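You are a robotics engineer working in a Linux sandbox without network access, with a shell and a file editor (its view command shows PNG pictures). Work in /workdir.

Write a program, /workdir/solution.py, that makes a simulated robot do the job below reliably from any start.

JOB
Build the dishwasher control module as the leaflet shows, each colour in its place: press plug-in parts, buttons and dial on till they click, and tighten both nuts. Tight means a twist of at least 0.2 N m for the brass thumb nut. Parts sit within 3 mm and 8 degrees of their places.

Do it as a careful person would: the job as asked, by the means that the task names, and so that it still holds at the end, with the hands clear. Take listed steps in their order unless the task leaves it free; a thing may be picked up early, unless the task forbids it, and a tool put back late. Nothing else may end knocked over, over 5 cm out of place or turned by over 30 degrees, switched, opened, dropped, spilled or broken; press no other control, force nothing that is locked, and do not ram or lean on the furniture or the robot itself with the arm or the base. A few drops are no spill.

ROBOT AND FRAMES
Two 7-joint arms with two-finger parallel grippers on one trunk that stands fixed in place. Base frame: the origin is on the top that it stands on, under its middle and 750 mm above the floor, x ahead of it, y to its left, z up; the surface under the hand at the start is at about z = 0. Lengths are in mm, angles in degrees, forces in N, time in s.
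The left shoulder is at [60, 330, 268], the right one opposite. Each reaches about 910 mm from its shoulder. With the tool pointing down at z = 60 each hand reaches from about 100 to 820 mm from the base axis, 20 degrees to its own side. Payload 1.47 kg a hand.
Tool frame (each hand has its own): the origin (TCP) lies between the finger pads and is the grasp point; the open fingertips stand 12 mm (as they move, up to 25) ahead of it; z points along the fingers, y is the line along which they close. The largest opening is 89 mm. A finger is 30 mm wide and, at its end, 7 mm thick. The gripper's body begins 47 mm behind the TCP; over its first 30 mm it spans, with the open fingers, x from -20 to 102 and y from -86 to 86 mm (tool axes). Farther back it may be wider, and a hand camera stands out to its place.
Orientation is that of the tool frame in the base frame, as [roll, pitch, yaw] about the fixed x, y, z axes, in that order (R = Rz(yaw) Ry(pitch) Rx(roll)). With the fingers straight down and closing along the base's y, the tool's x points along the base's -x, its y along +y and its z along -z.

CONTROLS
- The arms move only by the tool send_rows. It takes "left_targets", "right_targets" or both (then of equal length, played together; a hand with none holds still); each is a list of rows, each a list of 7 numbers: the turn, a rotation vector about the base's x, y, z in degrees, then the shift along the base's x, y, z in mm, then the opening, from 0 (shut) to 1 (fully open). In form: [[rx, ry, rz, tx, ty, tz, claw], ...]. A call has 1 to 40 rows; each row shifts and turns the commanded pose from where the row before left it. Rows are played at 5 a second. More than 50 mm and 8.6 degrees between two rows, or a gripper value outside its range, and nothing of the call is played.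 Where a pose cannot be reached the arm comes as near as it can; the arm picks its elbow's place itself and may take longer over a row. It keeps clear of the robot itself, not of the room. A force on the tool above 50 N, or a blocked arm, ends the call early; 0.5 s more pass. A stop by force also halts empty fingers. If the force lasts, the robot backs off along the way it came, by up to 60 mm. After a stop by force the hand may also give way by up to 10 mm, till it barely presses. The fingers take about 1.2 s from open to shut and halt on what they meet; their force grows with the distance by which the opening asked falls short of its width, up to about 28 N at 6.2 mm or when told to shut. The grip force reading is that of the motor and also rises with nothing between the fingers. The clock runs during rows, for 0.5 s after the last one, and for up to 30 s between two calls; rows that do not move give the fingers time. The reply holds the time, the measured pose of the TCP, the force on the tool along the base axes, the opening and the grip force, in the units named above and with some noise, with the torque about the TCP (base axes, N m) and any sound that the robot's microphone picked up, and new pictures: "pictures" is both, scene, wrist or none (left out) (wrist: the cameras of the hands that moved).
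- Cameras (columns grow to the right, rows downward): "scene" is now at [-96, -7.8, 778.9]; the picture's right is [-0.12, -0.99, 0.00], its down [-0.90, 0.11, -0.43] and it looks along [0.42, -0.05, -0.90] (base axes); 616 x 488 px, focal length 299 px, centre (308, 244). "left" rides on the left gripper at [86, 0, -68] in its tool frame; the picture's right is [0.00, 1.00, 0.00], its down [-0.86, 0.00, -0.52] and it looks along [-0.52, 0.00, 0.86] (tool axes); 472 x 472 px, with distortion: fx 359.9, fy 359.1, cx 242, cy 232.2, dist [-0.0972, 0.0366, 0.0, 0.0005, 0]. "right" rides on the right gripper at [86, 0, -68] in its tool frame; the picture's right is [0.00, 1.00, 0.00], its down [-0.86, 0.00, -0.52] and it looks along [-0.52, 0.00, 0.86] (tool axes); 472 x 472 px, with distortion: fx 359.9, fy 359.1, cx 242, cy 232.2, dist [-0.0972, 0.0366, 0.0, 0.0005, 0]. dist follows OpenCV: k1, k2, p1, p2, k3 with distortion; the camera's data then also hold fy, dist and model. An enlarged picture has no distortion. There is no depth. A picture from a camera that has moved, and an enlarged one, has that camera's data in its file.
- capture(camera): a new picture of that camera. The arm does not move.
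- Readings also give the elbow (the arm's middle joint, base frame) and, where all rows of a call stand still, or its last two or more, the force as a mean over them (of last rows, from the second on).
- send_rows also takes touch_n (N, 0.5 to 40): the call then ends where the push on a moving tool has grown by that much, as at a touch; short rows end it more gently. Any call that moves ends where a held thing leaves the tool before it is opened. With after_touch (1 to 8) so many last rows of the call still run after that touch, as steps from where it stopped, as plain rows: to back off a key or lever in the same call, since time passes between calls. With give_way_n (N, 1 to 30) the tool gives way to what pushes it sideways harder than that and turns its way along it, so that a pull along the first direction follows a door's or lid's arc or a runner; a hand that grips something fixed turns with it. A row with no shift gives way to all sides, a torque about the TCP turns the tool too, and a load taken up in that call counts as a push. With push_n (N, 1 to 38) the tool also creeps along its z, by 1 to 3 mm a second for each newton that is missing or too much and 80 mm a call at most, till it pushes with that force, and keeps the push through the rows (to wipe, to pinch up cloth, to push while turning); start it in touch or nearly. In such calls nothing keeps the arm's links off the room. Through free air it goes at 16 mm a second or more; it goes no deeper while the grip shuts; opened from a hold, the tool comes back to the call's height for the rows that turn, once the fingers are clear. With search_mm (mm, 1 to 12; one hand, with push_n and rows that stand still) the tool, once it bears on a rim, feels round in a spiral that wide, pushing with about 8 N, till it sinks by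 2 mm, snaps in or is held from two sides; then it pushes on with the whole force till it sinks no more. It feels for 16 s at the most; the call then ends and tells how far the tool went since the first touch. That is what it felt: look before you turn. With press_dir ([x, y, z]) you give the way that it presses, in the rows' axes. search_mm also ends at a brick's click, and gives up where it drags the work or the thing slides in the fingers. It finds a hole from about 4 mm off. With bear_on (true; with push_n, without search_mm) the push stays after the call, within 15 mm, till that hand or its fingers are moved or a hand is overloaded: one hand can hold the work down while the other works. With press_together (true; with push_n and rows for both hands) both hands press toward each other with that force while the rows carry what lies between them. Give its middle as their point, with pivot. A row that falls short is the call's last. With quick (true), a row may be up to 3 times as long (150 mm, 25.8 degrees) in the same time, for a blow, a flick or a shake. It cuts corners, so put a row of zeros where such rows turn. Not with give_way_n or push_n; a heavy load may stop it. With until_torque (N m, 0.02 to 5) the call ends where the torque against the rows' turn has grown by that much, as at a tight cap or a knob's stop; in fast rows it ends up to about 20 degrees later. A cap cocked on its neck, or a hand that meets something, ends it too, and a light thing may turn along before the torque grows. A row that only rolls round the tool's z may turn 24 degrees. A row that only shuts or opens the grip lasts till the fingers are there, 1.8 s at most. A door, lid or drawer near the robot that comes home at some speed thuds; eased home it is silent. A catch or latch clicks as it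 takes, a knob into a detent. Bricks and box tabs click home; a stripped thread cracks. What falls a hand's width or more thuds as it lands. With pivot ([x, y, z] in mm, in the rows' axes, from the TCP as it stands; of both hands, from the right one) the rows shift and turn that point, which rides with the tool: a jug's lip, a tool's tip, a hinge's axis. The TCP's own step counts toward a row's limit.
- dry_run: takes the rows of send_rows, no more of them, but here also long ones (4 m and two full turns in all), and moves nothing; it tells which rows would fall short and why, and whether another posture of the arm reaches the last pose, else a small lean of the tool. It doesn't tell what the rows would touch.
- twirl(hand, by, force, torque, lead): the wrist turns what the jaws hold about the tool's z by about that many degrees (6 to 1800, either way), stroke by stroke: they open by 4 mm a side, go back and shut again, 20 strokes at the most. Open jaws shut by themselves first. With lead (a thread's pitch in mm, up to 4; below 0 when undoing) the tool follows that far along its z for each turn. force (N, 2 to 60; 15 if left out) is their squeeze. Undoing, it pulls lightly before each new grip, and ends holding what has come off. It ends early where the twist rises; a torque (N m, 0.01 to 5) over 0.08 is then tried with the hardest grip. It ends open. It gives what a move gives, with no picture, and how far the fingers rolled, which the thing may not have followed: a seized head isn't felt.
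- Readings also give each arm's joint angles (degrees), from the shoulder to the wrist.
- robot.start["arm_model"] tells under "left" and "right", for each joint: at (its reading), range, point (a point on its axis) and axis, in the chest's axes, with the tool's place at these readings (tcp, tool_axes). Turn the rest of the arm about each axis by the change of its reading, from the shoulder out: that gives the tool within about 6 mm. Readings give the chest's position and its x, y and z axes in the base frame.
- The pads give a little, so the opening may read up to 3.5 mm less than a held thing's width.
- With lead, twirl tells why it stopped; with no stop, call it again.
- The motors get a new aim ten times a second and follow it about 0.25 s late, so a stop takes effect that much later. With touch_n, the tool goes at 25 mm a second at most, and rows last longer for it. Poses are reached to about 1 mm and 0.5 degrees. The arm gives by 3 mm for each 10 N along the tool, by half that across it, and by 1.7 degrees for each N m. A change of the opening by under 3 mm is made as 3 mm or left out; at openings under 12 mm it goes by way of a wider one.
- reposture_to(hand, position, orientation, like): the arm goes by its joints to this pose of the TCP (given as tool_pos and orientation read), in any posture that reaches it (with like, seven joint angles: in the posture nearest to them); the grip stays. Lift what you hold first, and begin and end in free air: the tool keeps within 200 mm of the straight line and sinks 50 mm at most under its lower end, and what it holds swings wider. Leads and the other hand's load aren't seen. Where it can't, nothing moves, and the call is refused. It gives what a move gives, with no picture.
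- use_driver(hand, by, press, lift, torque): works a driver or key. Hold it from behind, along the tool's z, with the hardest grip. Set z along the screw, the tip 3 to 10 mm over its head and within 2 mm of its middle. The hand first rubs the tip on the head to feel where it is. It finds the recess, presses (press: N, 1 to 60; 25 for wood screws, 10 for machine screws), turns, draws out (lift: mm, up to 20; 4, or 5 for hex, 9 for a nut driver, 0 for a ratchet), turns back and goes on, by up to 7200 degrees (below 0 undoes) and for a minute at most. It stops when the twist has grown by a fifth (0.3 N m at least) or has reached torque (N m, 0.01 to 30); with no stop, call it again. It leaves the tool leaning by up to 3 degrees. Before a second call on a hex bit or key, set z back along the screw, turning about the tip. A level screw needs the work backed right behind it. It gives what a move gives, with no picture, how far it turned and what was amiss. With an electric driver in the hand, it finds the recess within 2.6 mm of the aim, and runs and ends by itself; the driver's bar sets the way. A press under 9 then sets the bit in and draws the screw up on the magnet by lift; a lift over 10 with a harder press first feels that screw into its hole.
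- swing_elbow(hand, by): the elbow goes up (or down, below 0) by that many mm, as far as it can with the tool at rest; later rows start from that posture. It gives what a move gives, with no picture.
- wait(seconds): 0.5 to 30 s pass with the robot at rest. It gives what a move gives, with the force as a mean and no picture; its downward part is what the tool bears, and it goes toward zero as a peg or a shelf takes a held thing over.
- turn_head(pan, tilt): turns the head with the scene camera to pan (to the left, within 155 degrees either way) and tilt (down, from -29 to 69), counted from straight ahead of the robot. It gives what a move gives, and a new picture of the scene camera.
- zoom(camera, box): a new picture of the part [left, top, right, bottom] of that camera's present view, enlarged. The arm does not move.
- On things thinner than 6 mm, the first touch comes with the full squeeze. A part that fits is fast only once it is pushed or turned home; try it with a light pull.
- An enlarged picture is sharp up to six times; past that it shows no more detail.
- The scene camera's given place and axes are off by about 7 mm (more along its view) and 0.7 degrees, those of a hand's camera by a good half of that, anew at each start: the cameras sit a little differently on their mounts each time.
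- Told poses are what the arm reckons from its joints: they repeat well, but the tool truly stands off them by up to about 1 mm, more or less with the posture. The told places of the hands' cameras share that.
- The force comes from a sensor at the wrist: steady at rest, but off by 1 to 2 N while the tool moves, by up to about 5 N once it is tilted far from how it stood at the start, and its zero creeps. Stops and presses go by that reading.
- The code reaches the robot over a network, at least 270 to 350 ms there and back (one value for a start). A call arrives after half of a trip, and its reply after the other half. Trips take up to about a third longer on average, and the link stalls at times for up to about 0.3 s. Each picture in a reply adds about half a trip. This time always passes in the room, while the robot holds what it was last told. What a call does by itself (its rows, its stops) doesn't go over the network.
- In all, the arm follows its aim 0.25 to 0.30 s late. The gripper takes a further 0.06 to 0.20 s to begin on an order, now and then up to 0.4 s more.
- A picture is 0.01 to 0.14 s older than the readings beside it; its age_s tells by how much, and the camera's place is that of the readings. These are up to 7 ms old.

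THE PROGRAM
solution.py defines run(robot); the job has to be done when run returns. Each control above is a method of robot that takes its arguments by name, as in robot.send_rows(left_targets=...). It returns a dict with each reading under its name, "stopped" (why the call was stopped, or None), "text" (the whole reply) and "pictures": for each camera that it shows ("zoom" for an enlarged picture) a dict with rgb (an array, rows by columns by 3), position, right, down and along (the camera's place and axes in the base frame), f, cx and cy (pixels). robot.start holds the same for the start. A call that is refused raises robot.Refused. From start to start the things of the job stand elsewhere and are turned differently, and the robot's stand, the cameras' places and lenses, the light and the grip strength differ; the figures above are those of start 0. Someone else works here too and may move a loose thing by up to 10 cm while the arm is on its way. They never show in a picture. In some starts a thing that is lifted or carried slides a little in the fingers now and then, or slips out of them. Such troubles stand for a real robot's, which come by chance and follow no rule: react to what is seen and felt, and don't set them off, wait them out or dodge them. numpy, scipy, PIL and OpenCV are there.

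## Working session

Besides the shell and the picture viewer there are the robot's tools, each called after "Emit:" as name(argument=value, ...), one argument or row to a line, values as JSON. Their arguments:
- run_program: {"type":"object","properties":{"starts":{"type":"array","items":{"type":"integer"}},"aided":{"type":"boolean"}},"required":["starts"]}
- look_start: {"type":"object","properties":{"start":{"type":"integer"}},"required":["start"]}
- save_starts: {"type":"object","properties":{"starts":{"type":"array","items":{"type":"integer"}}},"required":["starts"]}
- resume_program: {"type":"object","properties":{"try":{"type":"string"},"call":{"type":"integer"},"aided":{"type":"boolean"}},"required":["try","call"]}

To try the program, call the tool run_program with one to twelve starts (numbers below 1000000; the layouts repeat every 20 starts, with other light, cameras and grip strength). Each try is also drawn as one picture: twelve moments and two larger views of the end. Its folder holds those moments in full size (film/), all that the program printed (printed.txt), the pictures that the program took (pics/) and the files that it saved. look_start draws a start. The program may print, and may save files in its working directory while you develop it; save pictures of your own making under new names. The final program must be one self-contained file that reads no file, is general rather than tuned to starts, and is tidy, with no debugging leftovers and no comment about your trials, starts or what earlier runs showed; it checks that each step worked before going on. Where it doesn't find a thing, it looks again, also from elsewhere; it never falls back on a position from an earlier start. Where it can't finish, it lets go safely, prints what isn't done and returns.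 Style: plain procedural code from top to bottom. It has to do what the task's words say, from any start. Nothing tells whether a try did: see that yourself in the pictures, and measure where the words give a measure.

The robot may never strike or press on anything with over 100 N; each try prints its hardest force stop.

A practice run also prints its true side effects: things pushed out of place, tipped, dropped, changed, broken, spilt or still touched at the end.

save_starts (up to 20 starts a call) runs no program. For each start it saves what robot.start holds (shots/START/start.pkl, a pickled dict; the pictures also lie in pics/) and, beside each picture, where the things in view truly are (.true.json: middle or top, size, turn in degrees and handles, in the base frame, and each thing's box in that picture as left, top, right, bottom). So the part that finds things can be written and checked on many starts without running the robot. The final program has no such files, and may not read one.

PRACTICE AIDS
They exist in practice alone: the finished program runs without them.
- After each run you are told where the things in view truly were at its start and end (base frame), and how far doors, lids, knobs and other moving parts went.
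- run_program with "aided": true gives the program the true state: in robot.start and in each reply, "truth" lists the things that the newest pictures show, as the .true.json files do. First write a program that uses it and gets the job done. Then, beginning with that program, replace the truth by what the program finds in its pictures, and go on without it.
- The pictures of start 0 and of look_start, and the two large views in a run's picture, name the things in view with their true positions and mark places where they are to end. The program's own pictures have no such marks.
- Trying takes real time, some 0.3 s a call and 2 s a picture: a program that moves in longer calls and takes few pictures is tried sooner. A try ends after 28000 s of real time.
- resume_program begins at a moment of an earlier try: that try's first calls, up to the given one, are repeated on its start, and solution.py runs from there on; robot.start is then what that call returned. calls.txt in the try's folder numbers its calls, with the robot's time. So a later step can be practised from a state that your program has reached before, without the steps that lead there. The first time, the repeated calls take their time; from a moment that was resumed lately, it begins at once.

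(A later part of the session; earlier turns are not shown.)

```bash
cd /workdir; cat dev/sol/g_handle.py dev/sol/i_run.py
```

```text
# ---------------------------------------------------------------------------------------------
# Picking up and setting down
# ---------------------------------------------------------------------------------------------

MOST_TILT = 66
DOUBTFUL_COST = 55


def seat_of(step):
    """The pose that a step's thing is to end in."""
    name, x, y, z = step
    return STATE["unit"] @ shift(x, y, z + (spec_of(name)["size"][2] / 2 if is_small(name) else 0))


def settled(name, pose):
    """How a small part comes to rest if it is let go in this pose."""
    axis = np.abs(pose[2, :3]).argmax()
    levelling = Rotation.align_vectors([UP], [pose[:3, axis] * np.sign(pose[2, axis])])[0]
    pose = nudged(pose, np.r_[0, 0, 0, levelling.as_rotvec(degrees=True)], np.eye(3))
    return raised(pose, support_under(pose[:3, 3]) + extent(name, pose, UP) / 2 - pose[2, 3])


def small_grip(thing, aim, cost, azimuth, tilt, offset, height, gap):
    """A grip with the part so far toward the camera, and the fingertips so high above its foot."""
    name, pose = thing["name"], thing["pose"]
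    width = extent(name, pose, pointing(azimuth)[:3, 1])
    tips = pose[2, 3] - extent(name, pose, UP) / 2 + height + 15 * abs(np.sin(np.radians(tilt)))
    tool = (shift(*pose[:2, 3], tips) @ turn("z", azimuth) @ shift(-offset, 0, 0)
            @ pointing(0, tilt) @ shift(0, 0, -tip_length(width)))
    return dict(thing=thing, aim=aim, tool=tool, width=width, gap=gap, cost=cost + 5 - gap)


def grips_on(thing, aim):
    """Grips to "fit" a thing at once, to "tip" it a quarter turn toward upright, or only to "move" it."""
    name, pose, spec = thing["name"], thing["pose"], spec_of(thing["name"])
    if not is_small(name):
        return [dict(thing=thing, aim=aim, width=spec["width"], gap=8, cost=abs(tilt) / 2,
                     tool=(raised(pose, abs(tilt) / 6) @ shift(*spec["grip"]) @ pointing(spec["heading"] + way, tilt)
                           @ shift(0, 0, -tip_length(spec["width"]))))
                for way, tilt in product((0, 180), (0, -15, 18))
                if aim == ("move" if covers_unit(thing) else "fit")]
    lean, gaps = lean_of(pose), (5, 2.5)
    on_end = abs(lean - 90) > 45
    front = heading(pose[:3, 0 if on_end else 2])
    spins = on_end and is_round(name)
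    square = np.arange(0, 360, 15) if spins else (front, front + 180)
    if aim != "move" and covers_unit(thing):
        return []
    if aim == "fit":
        return [small_grip(thing, aim, extra, azimuth, 0, 0, spec["bare"] + extra, gap)
                for azimuth, extra, gap in product(square, (0, 2), gaps) if lean < 6]
    if aim == "tip":
        tilts = (-3, 3) if is_round(name) else (-10, -3, 3)
        return [small_grip(thing, aim, 2 * tilts.index(tilt) + 2 * (height - 1), azimuth, tilt,
                           extent(name, pose, pointing(azimuth)[:3, 0]) / 2 - 16.5, height, gap)
                for azimuth, tilt, height, gap in product(square if on_end else [front], tilts, (1, 3.8), gaps)
                if lean > 60]
    azimuths = front + np.arange(0, 360, 30 if spins else 90)
    return [small_grip(thing, aim, 22 + abs(tilt) / 8 + abs(offset) / 2 + height, azimuth, tilt,
                       offset - 15 * np.sin(np.radians(tilt)), height, gap)
            for azimuth, tilt, offset, height, gap
            in product(azimuths, (0, -15, -25, 25, 45, 57), (0, -6, 6, -11, 11), (1.5, 4, 7, 9, 13), gaps)
            if not (tilt and abs(offset) > 6) and height < extent(name, pose, UP) - 2.9]


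def clear_roll(hand, tool, wrist, way, room):
    """How far the tool can roll one way round a nut, with its wrist that far round already."""
    width = PARTS["nut"]["size"][0]
    for angle in range(0, 168, 12):
        if way * wrist + angle > 148 or hand_crowding(room, tool @ turn("z", way * (angle + 12)), width, 4) > 12:
            return angle
    return 168


def wrist_angle(hand, tool):
    """About how far the last joint is from its middle in this pose."""
    return wrap(heading(tool[:3, 3] - shoulder_of(hand)) - azimuth_of(tool))


def plan_seating(hand, step, hold, width, room):
    """The best of the turns at which a thing that is held in this way can go into its seat."""
    name, options = step[0], []
    for angle in (range(0, 360, 15) if is_round(name) else (0, 180) if is_small(name) else (0,)):
        tool, cost = seat_of(step) @ turn("z", angle) @ inverse(hold), 0
        if name == "nut":
            wrist = wrist_angle(hand, tool)
            cost = (168 - clear_roll(hand, tool, wrist, 1, room)) / 6 + BARRED * (abs(wrist) > 152)
        options.append(dict(tool=tool, angle=angle, width=width, gap=3, cost=cost))
    return cheapest(hand, options, room)


def seating_handicaps(step):
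    """For each hand, how much worse than the other it is placed to seat a small part."""
    _, depth, height = spec_of(step[0])["size"]
    hold = shift(0, 0, tip_length(depth) + spec_of(step[0])["bare"] - height / 2) @ turn("x", 180)
    room = room_maps()
    costs = {hand: plan_seating(hand, step, hold, depth, room)["cost"] for hand in HANDS}
    costs = {hand: cost + BARRED * (cost >= BARRED) for hand, cost in costs.items()}
    return {hand: max(0, cost - min(costs.values()) - 6) for hand, cost in costs.items()}


def plan_grip(thing, step, aims=("fit", "tip", "move")):
    """The cheapest grip on a thing by either hand, counting in what it takes to seat it."""
    room, best = room_maps(thing), dict(cost=BARRED)
    for aim, hand in product(aims, sorted(HANDS, key=lambda hand: hand not in STATE["out"])):
        grips = grips_on(thing, aim)
        for grip in grips:
            grip["cost"] += 2 * (hand not in STATE["out"]) + STATE["handicaps"][hand] * (aim == "fit")
            if not is_small(thing["name"]):
                goal = seat_of(step) if aim == "fit" else raised(STATE["homes"][thing["name"]], 6)
                tool = goal @ inverse(thing["pose"]) @ grip["tool"]
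                grip["sequel"] = cheapest(hand, [dict(tool=tool, width=grip["width"], gap=3, cost=0)], room)
                grip["cost"] += grip["sequel"]["cost"]
        best = cheapest(hand, grips, room, best)
    return best


def plan_next_grip(thing, step):
    """A grip on the thing or, if it is hemmed in, on a part that is in the way."""
    grip = plan_grip(thing, step)
    if grip["cost"] < BARRED and STATE["out"] - {grip["hand"]} and (is_sure(thing) or grip["cost"] < DOUBTFUL_COST):
        clear_the_way(grip["hand"])
        grip = plan_grip(thing, step)
    neighbours = [other for other in STATE["things"] if other is not thing and is_small(other["name"])
                  and is_sure(other) and apart(other["pose"], thing["pose"]) < 60]
    for other in sorted(neighbours, key=lambda other: apart(other["pose"], thing["pose"])):
        if grip["cost"] >= BARRED and is_sure(thing):
            grip = plan_grip(other, step, ("move",))
    if grip["cost"] >= (BARRED if is_sure(thing) or covers_unit(thing) else DOUBTFUL_COST):
        lose_track_of(thing)
        raise Setback(f"the {thing['name']} can't be reached")
    return grip


def look_again(hand, thing, ends_known):
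    """Measures a thing's pose from just above it."""
    name, pose = thing["name"], thing["pose"]
    if not is_small(name):
        quality, found = fit_flat(photograph(hand), shape_of(name), pose, 8, np.arange(-3, 4), 1, (9, 9, 2, 2, 2, 5))
        found = found if quality > .45 else None
    elif covers_unit(thing):
        quality, found = fit_flat(close_up(hand, pose[:3, 3], 80), shape_of(name), pose, 3, slack=(2, 2, .5, 5, 5, 5))
        found = found if quality > .2 else None
    else:
        found = identify(close_up(hand, pose[:3, 3], 80), pose[:3, 3], loose_names(), 9)
        found = found["pose"] if found and found["name"] == name else None
        if found is not None and ends_known and found[:3, 2] @ pose[:3, 2] < -.7:
            found = found @ turn("x", 180)
    if found is None:
        lose_track_of(thing)
        raise Setback(f"the {name} isn't where it was")
    thing["pose"] = found


def hover_over(thing, step):
    """Brings a hand over the next thing to be gripped, and gives the grip as seen from there."""
    grip, ends_known = plan_next_grip(thing, step), False
    for _ in range(3):
        hand, before = grip["hand"], grip["thing"]["pose"]
        travel(hand, raised(grip["tool"], HOVER), grip["joints"])
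        look_again(hand, grip["thing"], ends_known)
        ends_known |= before[:3, 2] @ grip["thing"]["pose"][:3, 2] < -.7
        grip = plan_next_grip(thing, step)
        if grip["hand"] == hand and alike(raised(grip["tool"], HOVER), tool_pose(hand), 25, 35):
            return grip
    travel(grip["hand"], raised(grip["tool"], HOVER), grip["joints"])
    return grip


def comes_loose(hand, name):
    """Lifts a gripped thing gently; a nut that has dropped onto a thread is unscrewed."""
    for _ in range(3):
        if glide(hand, raised(tool_pose(hand), 10), 4, touch_n=9):
            return True
        if name == "nut":
            call("twirl", hand=hand, by=-720, lead=-THREAD_PITCH)
            set_jaws(hand, 0)
    return False


def close_on(grip):
    """Lowers the open fingers round a thing and shuts them; tells whether they got down."""
    hand, tool = grip["hand"], grip["tool"]
    set_jaws(hand, grip["width"] + 2 * grip["gap"])
    go(hand, raised(tool, 32), 20)
    down = glide(hand, raised(tool, 6), 5, touch_n=4) and glide(hand, tool, 3, touch_n=4)
    if down:
        set_jaws(hand, 0)
    return down


def take(grip):
    """Grips a thing and lifts it. After a second miss in one place, every thing is looked for anew."""
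    hand, thing, tool, width = grip["hand"], grip["thing"], grip["tool"], grip["width"]
    name = thing["name"]
    if close_on(grip):
        hold = inverse(tool) @ thing["pose"]
        hold[::2, 3] = (inverse(tool_pose(hand)) @ thing["pose"])[::2, 3]
        least = min(width, *spec_of(name)["size"]) if grip["aim"] == "move" else width
        if least - 3 < opening_of(hand) < width + 3 and comes_loose(hand, name):
            forget(thing)
            down = -turn("z", azimuth_of(tool))[:3, 0] if grip["aim"] == "tip" else -UP
            STATE["load"] = dict(hand=hand, name=name, width=max(opening_of(hand), least - 3), hold=hold,
                                 origin=thing["pose"], down=down @ thing["pose"][:3, :3])
            lift(hand, HOVER - 10)
            return
    lose_track_of(thing)
    if any(apart(tool, pose) < 40 for _, pose in STATE["failures"]):
        STATE["things"] = []
    STATE["failures"].append((hand, tool))
    set_jaws(hand, width + 2 * grip["gap"])
    lift(hand, HOVER)
    raise Setback(f"the fingers didn't get hold of the {name}")


def let_go(gap):
    load, STATE["load"] = STATE["load"], None
    set_jaws(load["hand"], load["width"] + 2 * gap)


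def free_spots(room, near, hands):
    """Roomy places on the bench or a tray that these hands reach, with their costs, the best first."""
    space = depth_inside(np.isin(room["heights"], (0, TRAY_TOP)) & (STATE["clutter"][0] == 0))
    costs = distances_from(near) / 60 + np.maximum(70 - space, 0) / 6
    for hand in hands:
        costs += np.maximum(np.abs(distances_from(shoulder_of(hand)) - 460) - 200, 0) / 8
    usable = ((space > 32) & (MAP_PLACES[..., 0] > 160))[::15, ::15]
    spots = zip(costs[::15, ::15][usable], MAP_PLACES[::15, ::15][usable])
    return sorted(spots, key=lambda spot: spot[0])[:40]


def plan_setting_down(load):
    """The best place and attitude for the hand to leave its load in, with a view to the next grip."""
    hand, name, hold, room = load["hand"], load["name"], load["hold"], room_maps()
    if not is_small(name):
        places = [(0, STATE["homes"][name] @ inverse(hold))]
    else:
        next_hand = min(HANDS, key=lambda other: STATE["handicaps"][other] + 10 * (other != hand))
        down = hold[:3, :3] @ load["down"]
        tilt = min(np.degrees(np.arctan2(-down[0], down[2])), MOST_TILT)
        spots, places = free_spots(room, (load["origin"] + STATE["unit"])[:2, 3] / 2, {hand, next_hand}), []
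        for azimuth in range(0, 360, 30):
            attitude = pointing(azimuth, tilt)
            pose = attitude @ hold
            foot = pose[:3, 3] - UP * extent(name, pose, UP) / 2
            tipping = pointing(heading(pose[:3, 2]), -6)
            for cost, spot in spots:
                place = np.r_[spot, support_under(spot)]
                if abs(pose[2, 2]) < .7:
                    tool = shift(*place + 30 * UP) @ tipping
                    cost += hand_crowding(room, tool, 20, 5) + max(0, abs(wrist_angle(next_hand, tool)) - 130) / 4
                places.append((cost, shift(*place - foot) @ attitude))
    options = [dict(tool=raised(tool, 6), width=load["width"], gap=5, cost=cost) for cost, tool in places]
    return cheapest(hand, options, room)


def set_down():
    """Leaves a small part on a free spot, and a large one where it came from."""
    load = STATE["load"]
    hand, name, plan = load["hand"], load["name"], plan_setting_down(load)
    if plan["cost"] >= BARRED:
        raise Setback(f"there is no room to set the {name} down")
    travel(hand, raised(plan["tool"], HOVER), plan["joints"])
    go(hand, raised(plan["tool"], 30), 20)
    if glide(hand, plan["tool"], 4, touch_n=4):
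        glide(hand, raised(plan["tool"], -12), 1, touch_n=2)
    if is_small(name) and tool_pose(hand)[2, 3] > plan["tool"][2, 3] + 8:
        STATE["failures"].append((hand, plan["tool"]))
        lift(hand, HOVER)
        raise Setback(f"something is in the way of setting the {name} down")
    pose = tool_pose(hand) @ load["hold"]
    STATE["things"].append(dict(name=name, pose=settled(name, pose) if is_small(name) else pose))
    STATE["stale"] |= not is_small(name)
    let_go(5)
    lift(hand, HOVER)


def lower_and_let_go():
    """Leaves the load on whatever is under it."""
    hand = STATE["load"]["hand"]
    glide(hand, raised(tool_pose(hand), -tool_pose(hand)[2, 3]), 5, touch_n=3)
    let_go(5)
    lift(hand, HOVER)
# ---------------------------------------------------------------------------------------------
# The job
# ---------------------------------------------------------------------------------------------

ROUNDS_PER_STEP = 16


def begin(robot):
    start = robot.start
    chest = shift(*start["chest position"])
    chest[:3, :3] = np.transpose(start["chest axes"])
    STATE.clear()
    STATE.update(robot=robot, reading=start, arms=start["arm_model"], chest=chest, out=set(HANDS), load=None,
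                 claw=dict.fromkeys(HANDS, 1.), mount={hand: np.eye(4) for hand in HANDS}, calibrated=False,
                 unit=None, built=dict(LARGE["housing"]), things=[], trays=[],
                 stale=True, surveys=0, steps=list(STEPS), failures=[], faults=[], clicked=False,
                 homes={}, fallen={}, refusals=[])
    note_clutter(np.array([MAP_PLACES[..., 0] > 400] * len(CLUTTER_LEVELS)))
    STATE["lens"] = {hand: make_view(hand, start["pictures"][hand]) for hand in HANDS}
    for hand, lens in STATE["lens"].items():
        lens["on_tool"] = inverse(lens["tool"]) @ lens["told"]
        draw_back(hand)


def work_on(step):
    """One round of work on a step: fits its thing, or gets it nearer to where it can be fitted."""
    name = step[0]
    if STATE["load"]:
        set_down()
    if STATE["stale"] or all(thing["name"] != name for thing in STATE["things"]):
        take_stock()
    place = roomier_place() if is_small(name) and seat_room(STATE["unit"], [step]) < SEAT_ROOM else None
    if place is not None:
        slide_unit(place)
        return
    things = [thing for thing in STATE["things"] if thing["name"] == name]
    if not things:
        STATE["things"] = []
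        raise Setback(f"the {name} wasn't found")
    strays = [thing for thing in STATE["things"] if is_small(thing["name"]) and thing["name"] in STATE["fallen"]
              and covers_unit(thing) and (is_sure(thing) or thing["name"] in missing_names())]
    thing = min(strays or things, key=lambda thing: (not is_sure(thing), lean_of(thing["pose"])))
    if name in STATE["fallen"] and not is_small(name) and alike(thing["pose"], seat_of(step), 3, 1.5):
        forget(thing)
        add_to_unit(step)
        return
    STATE["handicaps"] = seating_handicaps(step) if is_small(name) else dict.fromkeys(HANDS, 0)
    if not is_small(name) and not covers_unit(thing):
        grip = plan_next_grip(thing, step)
        measure_unit(grip["hand"], azimuth_of(grip["sequel"]["tool"]))
    grip = hover_over(thing, step)
    take(grip)
    if grip["aim"] != "fit":
        set_down()
    elif not is_small(name):
        lay_in(step)
    elif name == "nut":
        screw_on(step)
    else:
        press_in(step)


def attempt(action, *arguments):
    try:
        action(*arguments)
    except (Setback, STATE["robot"].Refused) as trouble:
        print(f"Setback: {trouble}")


def run(robot):
    begin(robot)
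    attempt(clear_the_way, None)
    rounds = Counter()
    while STATE["steps"] and rounds[STATE["steps"][0]] < ROUNDS_PER_STEP:
        rounds[STATE["steps"][0]] += 1
        attempt(work_on, STATE["steps"][0])
    for action in (set_down, set_down, lower_and_let_go):
        if STATE["load"]:
            attempt(action)
    for hand in list(STATE["out"]):
        attempt(park, hand)
    undone = STATE["faults"] + [f"the {step[0]} isn't fitted" for step in STATE["steps"]]
    print("Not done: " + "; ".join(undone) if undone else "The module is built.")
```

```bash
cd /workdir; cat dev/sol/h_fit.py
```

```text
# ---------------------------------------------------------------------------------------------
# Fitting
# ---------------------------------------------------------------------------------------------

TIGHT_TORQUE = .3
SEAT_ROOM = 190
LONGEST_SLIDE = 42


def add_to_unit(step):
    """Counts the step as done, and its thing as a piece of the unit."""
    x, y, z = (inverse(STATE["unit"]) @ seat_of(step))[:3, 3]
    solids = [(a + x, b + y, width, depth, low + z, high + z, rounded)
              for a, b, width, depth, low, high, rounded in spec_of(step[0])["solids"]]
    STATE["built"] = dict(size=STATE["built"]["size"], solids=STATE["built"]["solids"] + solids)
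    STATE["steps"].pop(0)


def seat_room(unit, steps):
    """How far the seats of these steps keep from the arms' columns."""
    seats = carry(unit, [step[1:] for step in steps])
    return min(np.hypot(*(seats - shoulder_of(hand)).T[:2]).min() for hand in HANDS)


def roomier_place():
    """A free place, close to where the unit stood at first, that gives its seats more room; or None."""
    unit, room, options = STATE["unit"], room_maps(STATE["unit"]), []
    foot = block_points((-140, -80, 5), (140, 80, 5), 8)
    for distance, way, angle in product((14, 28, LONGEST_SLIDE), range(0, 360, 15), (0, -8, 8, -16, 16)):
        place = shift(*distance * turn("z", way)[:3, 0]) @ STATE["homes"]["unit"] @ turn("z", angle)
        space = seat_room(place, STATE["steps"])
        if space > seat_room(unit, STATE["steps"]) + 8 and crowding(room, carry(place, foot)) < 10:
            options.append((min(space, SEAT_ROOM + 15) - distance / 10 - abs(angle) / 4, place))
    return best_of(options, None)[1]


def slide_unit(place):
    """Slides the unit along the bench by the grip of the board or the fascia, whichever is on top."""
    top = [step for step in STEPS if not is_small(step[0]) and step not in STATE["steps"]][-1]
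    grips = [dict(grip, gap=4) for grip in grips_on(dict(name=top[0], pose=seat_of(top)), "move")]
    grip = dict(cost=BARRED)
    for hand in HANDS:
        grip = cheapest(hand, grips, room_maps(STATE["unit"]), grip)
    if grip["cost"] >= BARRED:
        raise Setback("the housing can't be reached")
    hand, hold = grip["hand"], inverse(grip["tool"]) @ STATE["unit"]
    measure_unit(hand, azimuth_of(grip["tool"]))
    grip["tool"] = STATE["unit"] @ inverse(hold)
    travel(hand, raised(grip["tool"], HOVER), grip["joints"])
    STATE["stale"] = True
    if close_on(grip) and abs(opening_of(hand) - grip["width"]) < 3:
        glide(hand, place @ inverse(hold), 2, touch_n=28)
        STATE["unit"] = laid_flat(tool_pose(hand) @ hold, 0)
    set_jaws(hand, grip["width"] + 2 * grip["gap"])
    lift(hand, HOVER)


def explain_shift(view, expected, pose):
    """Along the line of sight, puts a part at the expected height or, if that leaves it too far out, below."""
    axes = view["tool"][:3, :3]
    offset, sight = (pose - expected)[:3, 3] @ axes, (pose - eye_of(view))[:3, 3] @ axes
    level, slid = offset - sight * offset[2] / sight[2], offset - sight * offset[0] / sight[0]
    return shift(*axes @ (slid if level[0] > 1.4 else level)) @ expected


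def check_hold(view):
    """Measures how the load sits in the fingers: it may have slid down, and a large one may have swung."""
    load, tool = STATE["load"], view["tool"]
    shape, expected, axes = shape_of(load["name"]), tool @ load["hold"], tool[:3, :3]
    if is_small(load["name"]):
        fits = [refine(view, shape, raised(expected, -slide), (1, .3, .2, 0, 0, 0), axes) for slide in range(0, 9, 2)]
        fits = [(quality, explain_shift(view, expected, pose)) for quality, pose in fits]
    else:
        fits = [refine(view, shape, expected, (1, .3, .2, 1, 1, 1), axes)]
        guesses = [nudged(expected, np.r_[0, 0, 0, 0, swing, 0], axes) for swing in range(-20, 21, 4)]
        fits += [refine(view, shape, start, (2, .3, 2, 1, 8, 1), axes)
                 for start in likely_placings(view, shape, guesses, 9, 1, axes.T[::2])[:5]]
    quality, pose = best_of([(fits[0][0] + .03, fits[0][1]), *fits[1:]], expected)
    if quality > .35:
        load["hold"] = inverse(tool) @ pose
    if not alike(tool @ load["hold"], expected, 20, 15):
        raise Setback(f"the {load['name']} has swung in the fingers")


def check_seat(view, step):
    """Measures where the unit stands by the surroundings of a seat."""
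    name, x, y, _ = step
    nearby = [solid for solid in STATE["built"]["solids"]
              if abs(solid[0] - x) < solid[2] / 2 + 70 and abs(solid[1] - y) < solid[3] / 2 + 70]
    width, depth, height = spec_of(name)["size"]
    along, _, ahead = STATE["load"]["hold"][:3, 3]
    view["screens"].append(box(along, 0, width + 2, depth + 2, ahead - height / 2 - 1, ahead + height / 2 + 1))
    shape = make_shape([(a - x, b - y, *rest) for a, b, *rest in nearby], 2)
    quality, pose = fit_flat(view, shape, STATE["unit"] @ shift(x, y, 0), 6, (-1.5, 0, 1.5), slack=(9, 9, 0, 0, 0, 1))
    if quality < .33:
        STATE["stale"] = True
        raise Setback("the housing isn't where it was")
    STATE["unit"] = pose @ shift(-x, -y, 0)


def carry_to_seat(step):
    """Takes the load to above its seat; gives the turn at which it is to go in."""
    load = STATE["load"]
    plan = plan_seating(load["hand"], step, load["hold"], load["width"], room_maps())
    if plan["cost"] >= BARRED:
        raise Setback(f"the seat of the {step[0]} can't be reached")
    travel(load["hand"], raised(plan["tool"], HOVER), plan["joints"])
    return plan["angle"]


def seated_tool(step, angle):
    return seat_of(step) @ turn("z", angle) @ inverse(STATE["load"]["hold"])


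def height_over(hand, tool):
    return tool_pose(hand)[2, 3] - tool[2, 3]


def feel_down(hand, radius):
    """Presses down lightly while going round in small circles and turning a little to and fro."""
    phases = np.linspace(0, 2 * np.pi, 31)
    radii = radius * np.minimum(np.minimum(phases, phases[::-1]), 1)
    path = np.zeros((len(phases), 6))
    path[:, 2:5] = radii[:, None] * np.c_[.4 * np.sin(2 * phases), np.cos(3 * phases), np.sin(3 * phases)]
    play(hand, np.diff(path, axis=0), push_n=5, press_dir=[0, 0, -1])


def lay_in(step):
    """Lowers the board or the fascia over the studs, feeling for them where it catches."""
    hand = STATE["load"]["hand"]
    carry_to_seat(step)
    check_hold(photograph(hand))
    go(hand, raised(seated_tool(step, 0), 52), 15)
    go(hand, raised(seated_tool(step, 0), 46))
    for radius in (0, 0, 1.2, 2, 2.8, 2.8):
        if radius:
            feel_down(hand, radius)
        glide(hand, raised(seated_tool(step, 0), -4), 1.5, touch_n=5)
        check_hold(photograph(hand))
        if abs(height_over(hand, seated_tool(step, 0))) < 2.5:
            let_go(6)
            add_to_unit(step)
            lift(hand, HOVER)
            return
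    STATE["failures"].append((hand, seated_tool(step, 0)))
    glide(hand, raised(seated_tool(step, 0), HOVER), 10)
    raise Setback(f"the {step[0]} didn't go down over the studs")


def start_in(step, leeway):
    """Lowers a small part until it is within the leeway of its seat."""
    hand, angle = STATE["load"]["hand"], carry_to_seat(step)
    for _ in range(3):
        go(hand, raised(seated_tool(step, angle), 32), 25)
        view = close_up(hand, seat_of(step)[:3, 3] + 10 * UP, 110)
        check_hold(view)
        check_seat(view, step)
        tool = seated_tool(step, angle)
        go(hand, raised(tool, 14), 10)
        STATE["clicked"] = False
        glide(hand, raised(tool, 9), 2.5, touch_n=3) and glide(hand, raised(tool, -5), 1, touch_n=3)
        if height_over(hand, tool) > leeway:
            play(hand, np.zeros((2, 6)), push_n=8 if step[0] == "nut" else 14, search_mm=3)
        if STATE["clicked"] or height_over(hand, tool) <= leeway:
            return
        lift(hand, 20)
    STATE["failures"].append((hand, tool))
    raise Setback(f"the {step[0]} didn't find its seat")


def press_with_fingertips(hand, step):
    """Presses on a part that sits in its seat but hasn't clicked."""
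    top = seat_of(step)[:3, 3] + UP * spec_of(step[0])["size"][2] / 2
    tool = shift(*top) @ pointing(azimuth_of(tool_pose(hand))) @ shift(0, 0, -tip_length(0))
    go(hand, raised(tool, 14), 15)
    set_jaws(hand, 0)
    glide(hand, raised(tool, -3), 1, touch_n=3)
    for force in (31, 37, 37):
        if not STATE["clicked"]:
            push(hand, force, 10)


def press_in(step):
    """Presses a plug-in part, a button cap or the dial home until it clicks."""
    hand = STATE["load"]["hand"]
    start_in(step, 3.5)
    for force in (22,) if step in PLUG_INS else (14, 22):
        if not STATE["clicked"]:
            push(hand, force)
    push(hand, 1, 6)
    let_go(3)
    try:
        if not STATE["clicked"]:
            lift(hand, 25)
            press_with_fingertips(hand, step)
    finally:
        add_to_unit(step)
        if not STATE["clicked"]:
            STATE["faults"].append(f"the {step[0]} is in its place but didn't click")
    lift(hand, HOVER)


def roll(hand, angle, rate, **options):
    """Rolls the tool about its fingers' line; gives how far it went and whether it was stopped."""
    before, count = tool_pose(hand), int(np.ceil(abs(angle) / rate))
    reply = play(hand, [np.r_[before[:3, 2] * angle / count, 0, 0, 0]] * count, **options)
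    return angle + wrap(azimuth_of(before) - azimuth_of(tool_pose(hand)) - angle), bool(reply["stopped"])


def regrip_nut(hand, start, sunk):
    """Lets go of a nut, rolls back to the start of the stroke and grips it again, so much lower."""
    set_jaws(hand, PARTS["nut"]["size"][0] + 8)
    back = (azimuth_of(start) - azimuth_of(tool_pose(hand)) + 30) % 360 - 30
    if back > 8:
        roll(hand, -back, 23)
    go(hand, raised(start, -sunk))
    set_jaws(hand, 0)


def twist_on(hand):
    return -np.dot(STATE["reading"][hand + "_wrist_torque"], tool_pose(hand)[:3, 2])


def screw_on(step):
    """Starts a nut on its stud, runs it down stroke by stroke and tightens it."""
    hand = STATE["load"]["hand"]
    start_in(step, THREAD_LENGTH + 1.3)
    push(hand, 4, 5)
    room, tool = room_maps(), tool_pose(hand)
    wrist = joints_of(hand)[6] * STATE["arms"][hand]["axis"][0][2]
    stroke = max(clear_roll(hand, tool, wrist, 1, room), 24)
    back = min(clear_roll(hand, tool, wrist, -1, room), 168 - stroke)
    tips = step[3] + THREAD_LENGTH + PARTS["nut"]["bare"] + 1
    start = shift(*tool[:2, 3], tips + tip_length(opening_of(hand))) @ pointing(azimuth_of(tool) + back)
    STATE["load"] = None
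    add_to_unit(step)
    fault = "a nut is on its stud but isn't tight"
    STATE["faults"].append(fault)
    turns, full = 0, THREAD_LENGTH / THREAD_PITCH
    while turns < full + 4:
        rolled, snug = roll(hand, stroke, 23 if turns + stroke / 360 < full - .7 else 6, until_torque=.12)
        turns, stroke, back = turns + rolled / 360, stroke + back, 0
        regrip_nut(hand, start, min(turns, full) * THREAD_PITCH)
        if snug:
            slack = twist_on(hand)
            rolled, tight = roll(hand, min(stroke, 58), 1.5, until_torque=TIGHT_TORQUE)
            if turns > full - 1.5 and (tight or twist_on(hand) - slack > .8 * TIGHT_TORQUE):
                roll(hand, 6, 1.5)
                STATE["faults"].remove(fault)
                break
            turns += rolled / 360
            regrip_nut(hand, start, min(turns, full) * THREAD_PITCH)
        play(hand, [(0, 0, 0, 0, 0, -1)])
    set_jaws(hand, PARTS["nut"]["size"][0] + 8)
    lift(hand, HOVER)
```

```bash
cd /workdir; cat dev/sol/c_search.py
```

```text
# ---------------------------------------------------------------------------------------------
# Making out the things on the bench
# ---------------------------------------------------------------------------------------------

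SURE = .53
CLUTTER_LEVELS = 0, 45, 90
CELL = 2
MAP_CORNER = np.array([-100, -860])
MAP_SIZE = 460, 860
MAP_PLACES = np.indices(MAP_SIZE).transpose(1, 2, 0) * CELL + MAP_CORNER


def cells_of(points):
    """The map's rows and columns under these points."""
    cells = np.round((np.asarray(points)[..., :2] - MAP_CORNER) / CELL).astype(int)
    return cells[..., 0].clip(0, MAP_SIZE[0] - 1), cells[..., 1].clip(0, MAP_SIZE[1] - 1)


def distances_from(place):
    return np.linalg.norm(MAP_PLACES - place[:2], axis=2)


def round_kernel(radius):
    return cv2.getStructuringElement(cv2.MORPH_ELLIPSE, (2 * round(radius / CELL) + 1,) * 2)


def grown(image, radius):
    return cv2.dilate(image.astype(np.float32), round_kernel(radius))


def depth_inside(region):
    return cv2.distanceTransform(region.astype(np.uint8), cv2.DIST_L2, 3) * CELL


def onto_map(view, image, z):
    """An image of this view as it lies on the level z, and which cells of the map it shows."""
    points = np.insert(MAP_PLACES.reshape(-1, 2), 2, z, axis=1)
    seen = in_sight(view, points).reshape(MAP_SIZE)
    values = sample(image, project(view, points).reshape(*MAP_SIZE, 2))
    return values, cv2.erode(seen.astype(np.uint8), round_kernel(8)) > 0


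def peaks_of(values, spacing, least):
    """Cells whose values stand above their surroundings, the highest first."""
    cells = np.argwhere((values == cv2.dilate(values, round_kernel(spacing))) & (values > least))
    return cells[np.argsort(-values[tuple(cells.T)])]


def height_map(things):
    """A map of the tops of these things."""
    angles = np.radians(np.arange(0, 360, 30))
    rims = np.array([(1, 1), (1, -1), (-1, 1), (-1, -1)]), np.c_[np.cos(angles), np.sin(angles)]
    hulls = [carry(thing["pose"], [(x + a * width / 2, y + b * depth / 2, z)
                                   for a, b in rims[rounded] for z in (low, high)])
             for thing in things for x, y, width, depth, low, high, rounded in spec_of(thing["name"])["solids"]]
    heights = np.zeros(MAP_SIZE, np.float32)
    for corners in sorted(hulls, key=lambda corners: corners[:, 2].max()):
        outline = np.round((corners[:, :2] - MAP_CORNER)[:, ::-1] / CELL * 16).astype(np.int32)
        cv2.fillConvexPoly(heights, cv2.convexHull(outline), corners[:, 2].max(), shift=4)
    return heights


def support_under(place):
    """The height of what a thing at this place rests on."""
    half = np.array(LARGE["tray"]["size"]) / 2
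    offsets = [carry(inverse(tray["pose"]), [*place[:2], 0])[:2] for tray in STATE["trays"]]
    return TRAY_TOP if any((np.abs(offset) < half).all() for offset in offsets) else 0


def hsv_of(rgb):
    hue, saturation, brightness = np.moveaxis(cv2.cvtColor(rgb.reshape(1, -1, 3), cv2.COLOR_RGB2HSV), 2, 0)
    return [channel.reshape(rgb.shape[:-1]) for channel in (wrap(hue), saturation, brightness)]


def has_colour(name, rgb):
    ranges = COLOURS[name.split()[0]]
    return np.all([(low <= value) & (value <= high) for value, (low, high) in zip(hsv_of(rgb), ranges)], 0)


def likeness(name, view):
    """From 0 to 1: how far each pixel has the colour of this large thing's border."""
    hue, saturation, brightness = hsv_of(view["rgb"])
    dark = (2.2 - 2.5 * brightness / np.percentile(brightness, 85)).clip(0, 1)
    if name == "board":
        return (hue > 95) & (hue < 175) & (saturation > .3)
    if name == "tray":
        return np.where((hue > 10) & (hue < 50) & (saturation > .35), 1, dark / 2)
    return dark * (saturation < .35)


def rough_places(name, views):
    """Scores and poses at which a rectangle of a large thing's size and colour stands out."""
    total, count = np.zeros((2, *MAP_SIZE), np.float32)
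    for view in views:
        values, seen = onto_map(view, likeness(name, view).astype(np.float32), 25 if name == "fascia" else 10)
        total, count = total + values * seen, count + seen
    share = np.where(count > 0, total / np.maximum(count, 1), .3).astype(np.float32)
    offsets = np.indices((201, 201)).transpose(1, 2, 0) * CELL - 100 * CELL
    half, angles, scores = np.array(spec_of(name)["size"]) / 2, np.arange(0, 180, 3), []
    for angle in angles:
        beyond = (np.abs(offsets @ turn("z", angle)[:2, :2]) - half).max(2)
        inside, around = (beyond < 0) & (beyond > -14), (beyond > 0) & (beyond < 14)
        scores.append(cv2.filter2D(share, -1, inside / inside.sum() - around / around.sum()))
    scores = np.array(scores)
    cells = [(i, j) for i, j in peaks_of(scores.max(0), 100, .25) if abs(MAP_PLACES[i, j, 1]) < 620]
    return [(scores[:, i, j].max(), shift(*MAP_PLACES[i, j], 0) @ turn("z", angles[scores[:, i, j].argmax()]))
            for i, j in cells[:3]]


def best_view(name, views, pose):
    return max(views, key=lambda view: in_sight(view, carry(pose, shape_of(name)["points"])).sum())


def fit_large(name, view, guess, span, lift=0):
    """Fits a large thing that lies flat, either way round."""
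    return best_of([fit_flat(view, shape_of(name), guess @ turn("z", way), span, (-2, -1, 0, 1, 2), 1.5,
                             (9, 9, lift, 0, 0, 5), 6) for way in (0, 180)], guess)


def surety(name, view, quality, pose):
    """A fit's quality, but for the fascia, whose outline is the housing's, no more than that of its face."""
    face = make_shape(LARGE["fascia"]["solids"][1:], 3)
    return min(quality, fit_quality(match_edges(view, face, pose, .8)) + .1) if name == "fascia" else quality


def leanings(pose, leans):
    """The pose leant by each of these angles in each of eight directions."""
    return [nudged(pose, np.r_[0, 0, 0, lean * np.cos(way), lean * np.sin(way), 0], np.eye(3))
            for lean in leans for way in np.arange(8 if lean else 1) * np.pi / 4]


def at_height(view, pose, z):
    """The pose brought to this height along its line of sight."""
    return shift(*on_level(view, project(view, pose[:3, 3]), z) - pose[:3, 3]) @ pose


def fit_fallen(view, name, place):
    """Fits a large thing that lies near this place, at any turn and maybe propped up on something."""
    shape, level, fits = shape_of(name), np.eye(3)[:2], []
    guesses = [shift(*place[:2], z) @ turn("z", angle) for z in (10, 40) for angle in range(0, 360, 3)]
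    rough = []
    for pose in likely_placings(view, shape, guesses, 100, 4, level):
        if len(rough) < 4 and not any(alike(at_height(view, pose, other[2, 3]), other, 12, 5) for other in rough):
            rough.append(pose)
    for pose in rough:
        guesses = [guess for z in range(5, 70, 10) for guess in leanings(at_height(view, pose, z), (0, 7, 14, 21))]
        fits += [refine(view, shape, start, np.full(6, 20), reaches=(4, 3, 3, 2, 2, 1.2, .8))
                 for start in likely_placings(view, shape, guesses, 10, 2, level)[:5]]
    return best_of(fits, shift(*place))


def find_large(name, views):
    """The pose of a large thing, or None."""
    guesses, fits = [guess for _, guess in rough_places(name, views)], []
    for guess in guesses:
        guess = raised(guess, 0 if name == "unit" else support_under(guess[:3, 3]))
        view = best_view(name, views, guess)
        quality, pose = fit_large(name, view, guess, 12, 2 if STATE["calibrated"] else 8)
        fits.append((surety(name, view, quality, pose), pose))
    for guess in [STATE["fallen"][name], *guesses] if name in STATE["fallen"] else []:
        if best_of(fits, None)[0] < .55:
            view = best_view(name, views, guess)
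            quality, pose = fit_fallen(view, name, guess[:3, 3])
            fits.append((surety(name, view, quality, pose), pose))
    quality, pose = best_of(fits, None)
    return pose if quality > .48 else None


def enclosure(view):
    """For each pixel, the weakest of the edges that it meets within a part's width all round."""
    weakest = np.inf
    for angle in np.radians(np.arange(0, 360, 22.5)):
        cos, sin = float(np.cos(angle)), float(np.sin(angle))
        ray = cv2.line(np.zeros((41, 41), np.uint8), (20 + round(2 * cos), 20 + round(2 * sin)),
                       (20 + round(17 * cos), 20 + round(17 * sin)), 1)
        slope = np.linalg.norm(cos * view["slope_u"] + sin * view["slope_v"], axis=2)
        weakest = np.minimum(weakest, cv2.dilate(slope, ray).clip(0))
    return np.sqrt(weakest)


def blob_scores(views):
    """A map of how clearly every view shows a small closed outline at each place."""
    closed = np.full(MAP_SIZE, np.inf, np.float32)
    for view in views:
        values, seen = onto_map(view, cv2.GaussianBlur(enclosure(view), (0, 0), 2), 14)
        view["remoteness"] = np.where(seen, distances_from(eye_of(view)[:3, 3]), np.inf)
        closed[seen] = np.minimum(closed[seen], values[seen])
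    closed[np.isinf(closed)] = 0
    return cv2.GaussianBlur(closed, (0, 0), 1.5)


def clutter_maps(views, known):
    """For each level, where no view sees through to bare bench: other things, and what lies beyond."""
    clear, shown = np.zeros((len(CLUTTER_LEVELS), *MAP_SIZE), bool), np.zeros(MAP_SIZE, bool)
    for view in views:
        slope = np.sqrt((view["slope_u"] ** 2 + view["slope_v"] ** 2).sum(2))
        values, seen = onto_map(view, slope / (1.5 + view["faint"]), 0)
        edges = cv2.dilate((values > 1).astype(np.uint8), round_kernel(5)) > 0
        _, patches = cv2.connectedComponents((seen & (known | ~edges)).astype(np.uint8), connectivity=4)
        bare, eye = np.isin(patches, patches[known & seen]) & (patches > 0), eye_of(view)[:3, 3]
        clear |= [bare[cells_of(eye[:2] + (MAP_PLACES - eye[:2]) * eye[2] / (eye[2] - z))] for z in CLUTTER_LEVELS]
        shown |= seen
    near_robot = MAP_PLACES[..., 0] < 300
    _, patches, sizes, _ = cv2.connectedComponentsWithStats((~clear[0] & (shown | ~near_robot)).astype(np.uint8))
    large = sizes[:, 2:4].max(1) * CELL > 80
    return large[patches] & (patches > 0) & ~np.logical_or.accumulate(clear)


def rest_poses(name, place):
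    """The ways in which a small part can rest at this place."""
    width, depth, height = spec_of(name)["size"]
    ways = [(height, np.eye(4)), (depth, turn("x", 90))]
    if not is_round(name):
        ways.append((width, turn("y", 90)))
    if not spec_of(name)["marked"]:
        ways.append((height, turn("x", 180)))
    return [shift(*place[:2], support_under(place) + tall / 2) @ way for tall, way in ways]


def fit_resting(view, name, rest, span):
    """Fits a small part that rests in this way, at any turn."""
    spec, on_end = spec_of(name), abs(rest[2, 2]) > .7
    spins = on_end and is_round(name)
    angles = (0,) if spins else np.arange(0, 180 if on_end or spec["marked"] else 360, 160 / max(spec["size"]))
    return fit_flat(view, shape_of(name), rest, span, angles, slack=(9, 9, .5, 1, 1, 0 if spins else 9))


def fit_leaning(view, name, pose):
    """Fits a small part that is propped up on something, near this pose."""
    guesses = [raised(guess, lean / 8) for lean in (12, 24) for guess in leanings(pose, [lean])]
    placings = likely_placings(view, shape_of(name), guesses, 6, 1, np.eye(3)[:2])[:4]
    return best_of([refine(view, shape_of(name), start, (9, 9, 2, 9, 9, 9)) for start in placings], pose)


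def upper_colours(view, name, pose):
    """Colours from round the face that a part turns upward."""
    half = np.array(spec_of(name)["size"]) / 2
    up = np.abs(pose[2, :3]).argmax()
    angles = np.radians(np.arange(0, 360, 10))
    ring = np.insert(np.c_[np.cos(angles), np.sin(angles)], up, 0, axis=1)
    if is_round(name):
        points = ring * half * (.7 if up == 2 else (.58, .58, .7))
    else:
        points = ring / np.abs(ring).max(1, keepdims=True) * (half - 1.1)
    points[:, up] = np.sign(pose[2, up]) * (half[up] - (1 if is_round(name) and up < 2 else .3))
    return sample(view["rgb"], project(view, carry(pose, points)))


def right_way_round(view, name, pose):
    """The pose with its ends changed over if the mark, or its absence, on the nearer end says so."""
    spec = spec_of(name)
    if not spec["marked"]:
        return pose
    end = 1 if carry(inverse(pose), eye_of(view)[:3, 3])[2] > 0 else -1
    grid = (np.indices((21, 21)).reshape(2, -1).T - 10) / 10 * .82
    reach = np.linalg.norm(grid, axis=1) if is_round(name) else np.abs(grid).max(1)
    points = np.c_[grid * spec["size"][:2] / 2, np.full(len(grid), spec["size"][2] / 2 * end)]
    tones = 16 * np.sqrt(sample(cv2.GaussianBlur(view["rgb"], (0, 0), 2), project(view, carry(pose, points))))
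    unlike = np.linalg.norm(tones - np.median(tones[(reach > .7) & (reach < .85)], 0), axis=1)
    has_mark = np.percentile(unlike[reach < .65], 93) > 34
    return pose if has_mark == (end == spec["marked"]) else pose @ turn("x", 180)


def identify(view, place, names, span):
    """The part of one of these names that the view shows within span of the place, or None."""
    around = np.c_[(np.indices((17, 17)).reshape(2, -1).T - 8) * 1.5 + place[:2], np.full(289, 15)]
    colours = sample(view["rgb"], project(view, around))
    names = [name for name in names if has_colour(name, colours).sum() > 12]
    found = []
    for kind in {name.split()[-1] for name in names}:
        for rest in rest_poses(kind, place):
            pose = fit_resting(view, kind, rest, span)[1]
            quality, colours = all_round_quality(view, shape_of(kind), pose), upper_colours(view, kind, pose)
            found += [dict(name=name, pose=pose, quality=quality, merit=evidence(view, shape_of(kind), pose, quality))
                      for name in names if name.endswith(kind) and has_colour(name, colours).mean() > .7]
    found.sort(key=lambda thing: -thing["merit"])
    for thing in found[:2] if found and found[0]["quality"] < SURE else []:
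        pose = fit_leaning(view, thing["name"], thing["pose"])[1]
        quality = all_round_quality(view, shape_of(thing["name"]), pose)
        if quality > found[0]["quality"] + .1:
            found[0] = dict(thing, pose=pose, quality=quality)
    if not found or found[0]["quality"] < .45:
        return None
    return dict(found[0], pose=right_way_round(view, found[0]["name"], found[0]["pose"]))


def colour_patches(views, name, z):
    """A map of how far the views show a part's colour round each place on this level."""
    shares = np.zeros(MAP_SIZE, np.float32)
    for view in views:
        values, seen = onto_map(view, has_colour(name, view["rgb"]).astype(np.float32), z)
        shares = np.maximum(shares, values * seen)
    return cv2.GaussianBlur(shares, (0, 0), 4 / CELL)


def fits_in_any_attitude(view, name, place):
    """Fits of a small part near this place, however it lies and at a height still unknown, the best first."""
    shape, guesses, fits = shape_of(name), [], []
    for rest in rest_poses(name, place):
        for angle in range(0, 1 if is_round(name) and abs(rest[2, 2]) > .7 else 180, 15):
            guesses += leanings(shift(*place) @ turn("z", angle) @ shift(*-rest[:3, 3]) @ rest, (0, 14, 28, 42))
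    for start in likely_placings(view, shape, guesses, 10.5, 1.5, np.eye(3)[:2])[:30]:
        pose = refine(view, shape, start, (9, 9, 1, 20, 20, 20), reaches=(2.5, 2, 1.2, .8))[1]
        quality = all_round_quality(view, shape, pose)
        if quality > .33 and has_colour(name, upper_colours(view, name, pose)).mean() > .55:
            fits.append((quality, pose))
    return sorted(fits, key=lambda fit: -fit[0])[:8]


def fit_from_two_sides(view, other, name, pose):
    """Finds how far along the one view's line of sight the other view shows a part, and fits it to both."""
    guesses = [at_height(view, pose, pose[2, 3] + z) for z in range(-20, 31, 2)]
    return best_of([refine(other, shape_of(name), start, np.full(6, 20), reaches=(2.5, 2, 1.2, .8), other_views=[view])
                    for start in likely_placings(other, shape_of(name), guesses, 1.5, 1.5, np.eye(3)[:2])[:2]], pose)
```

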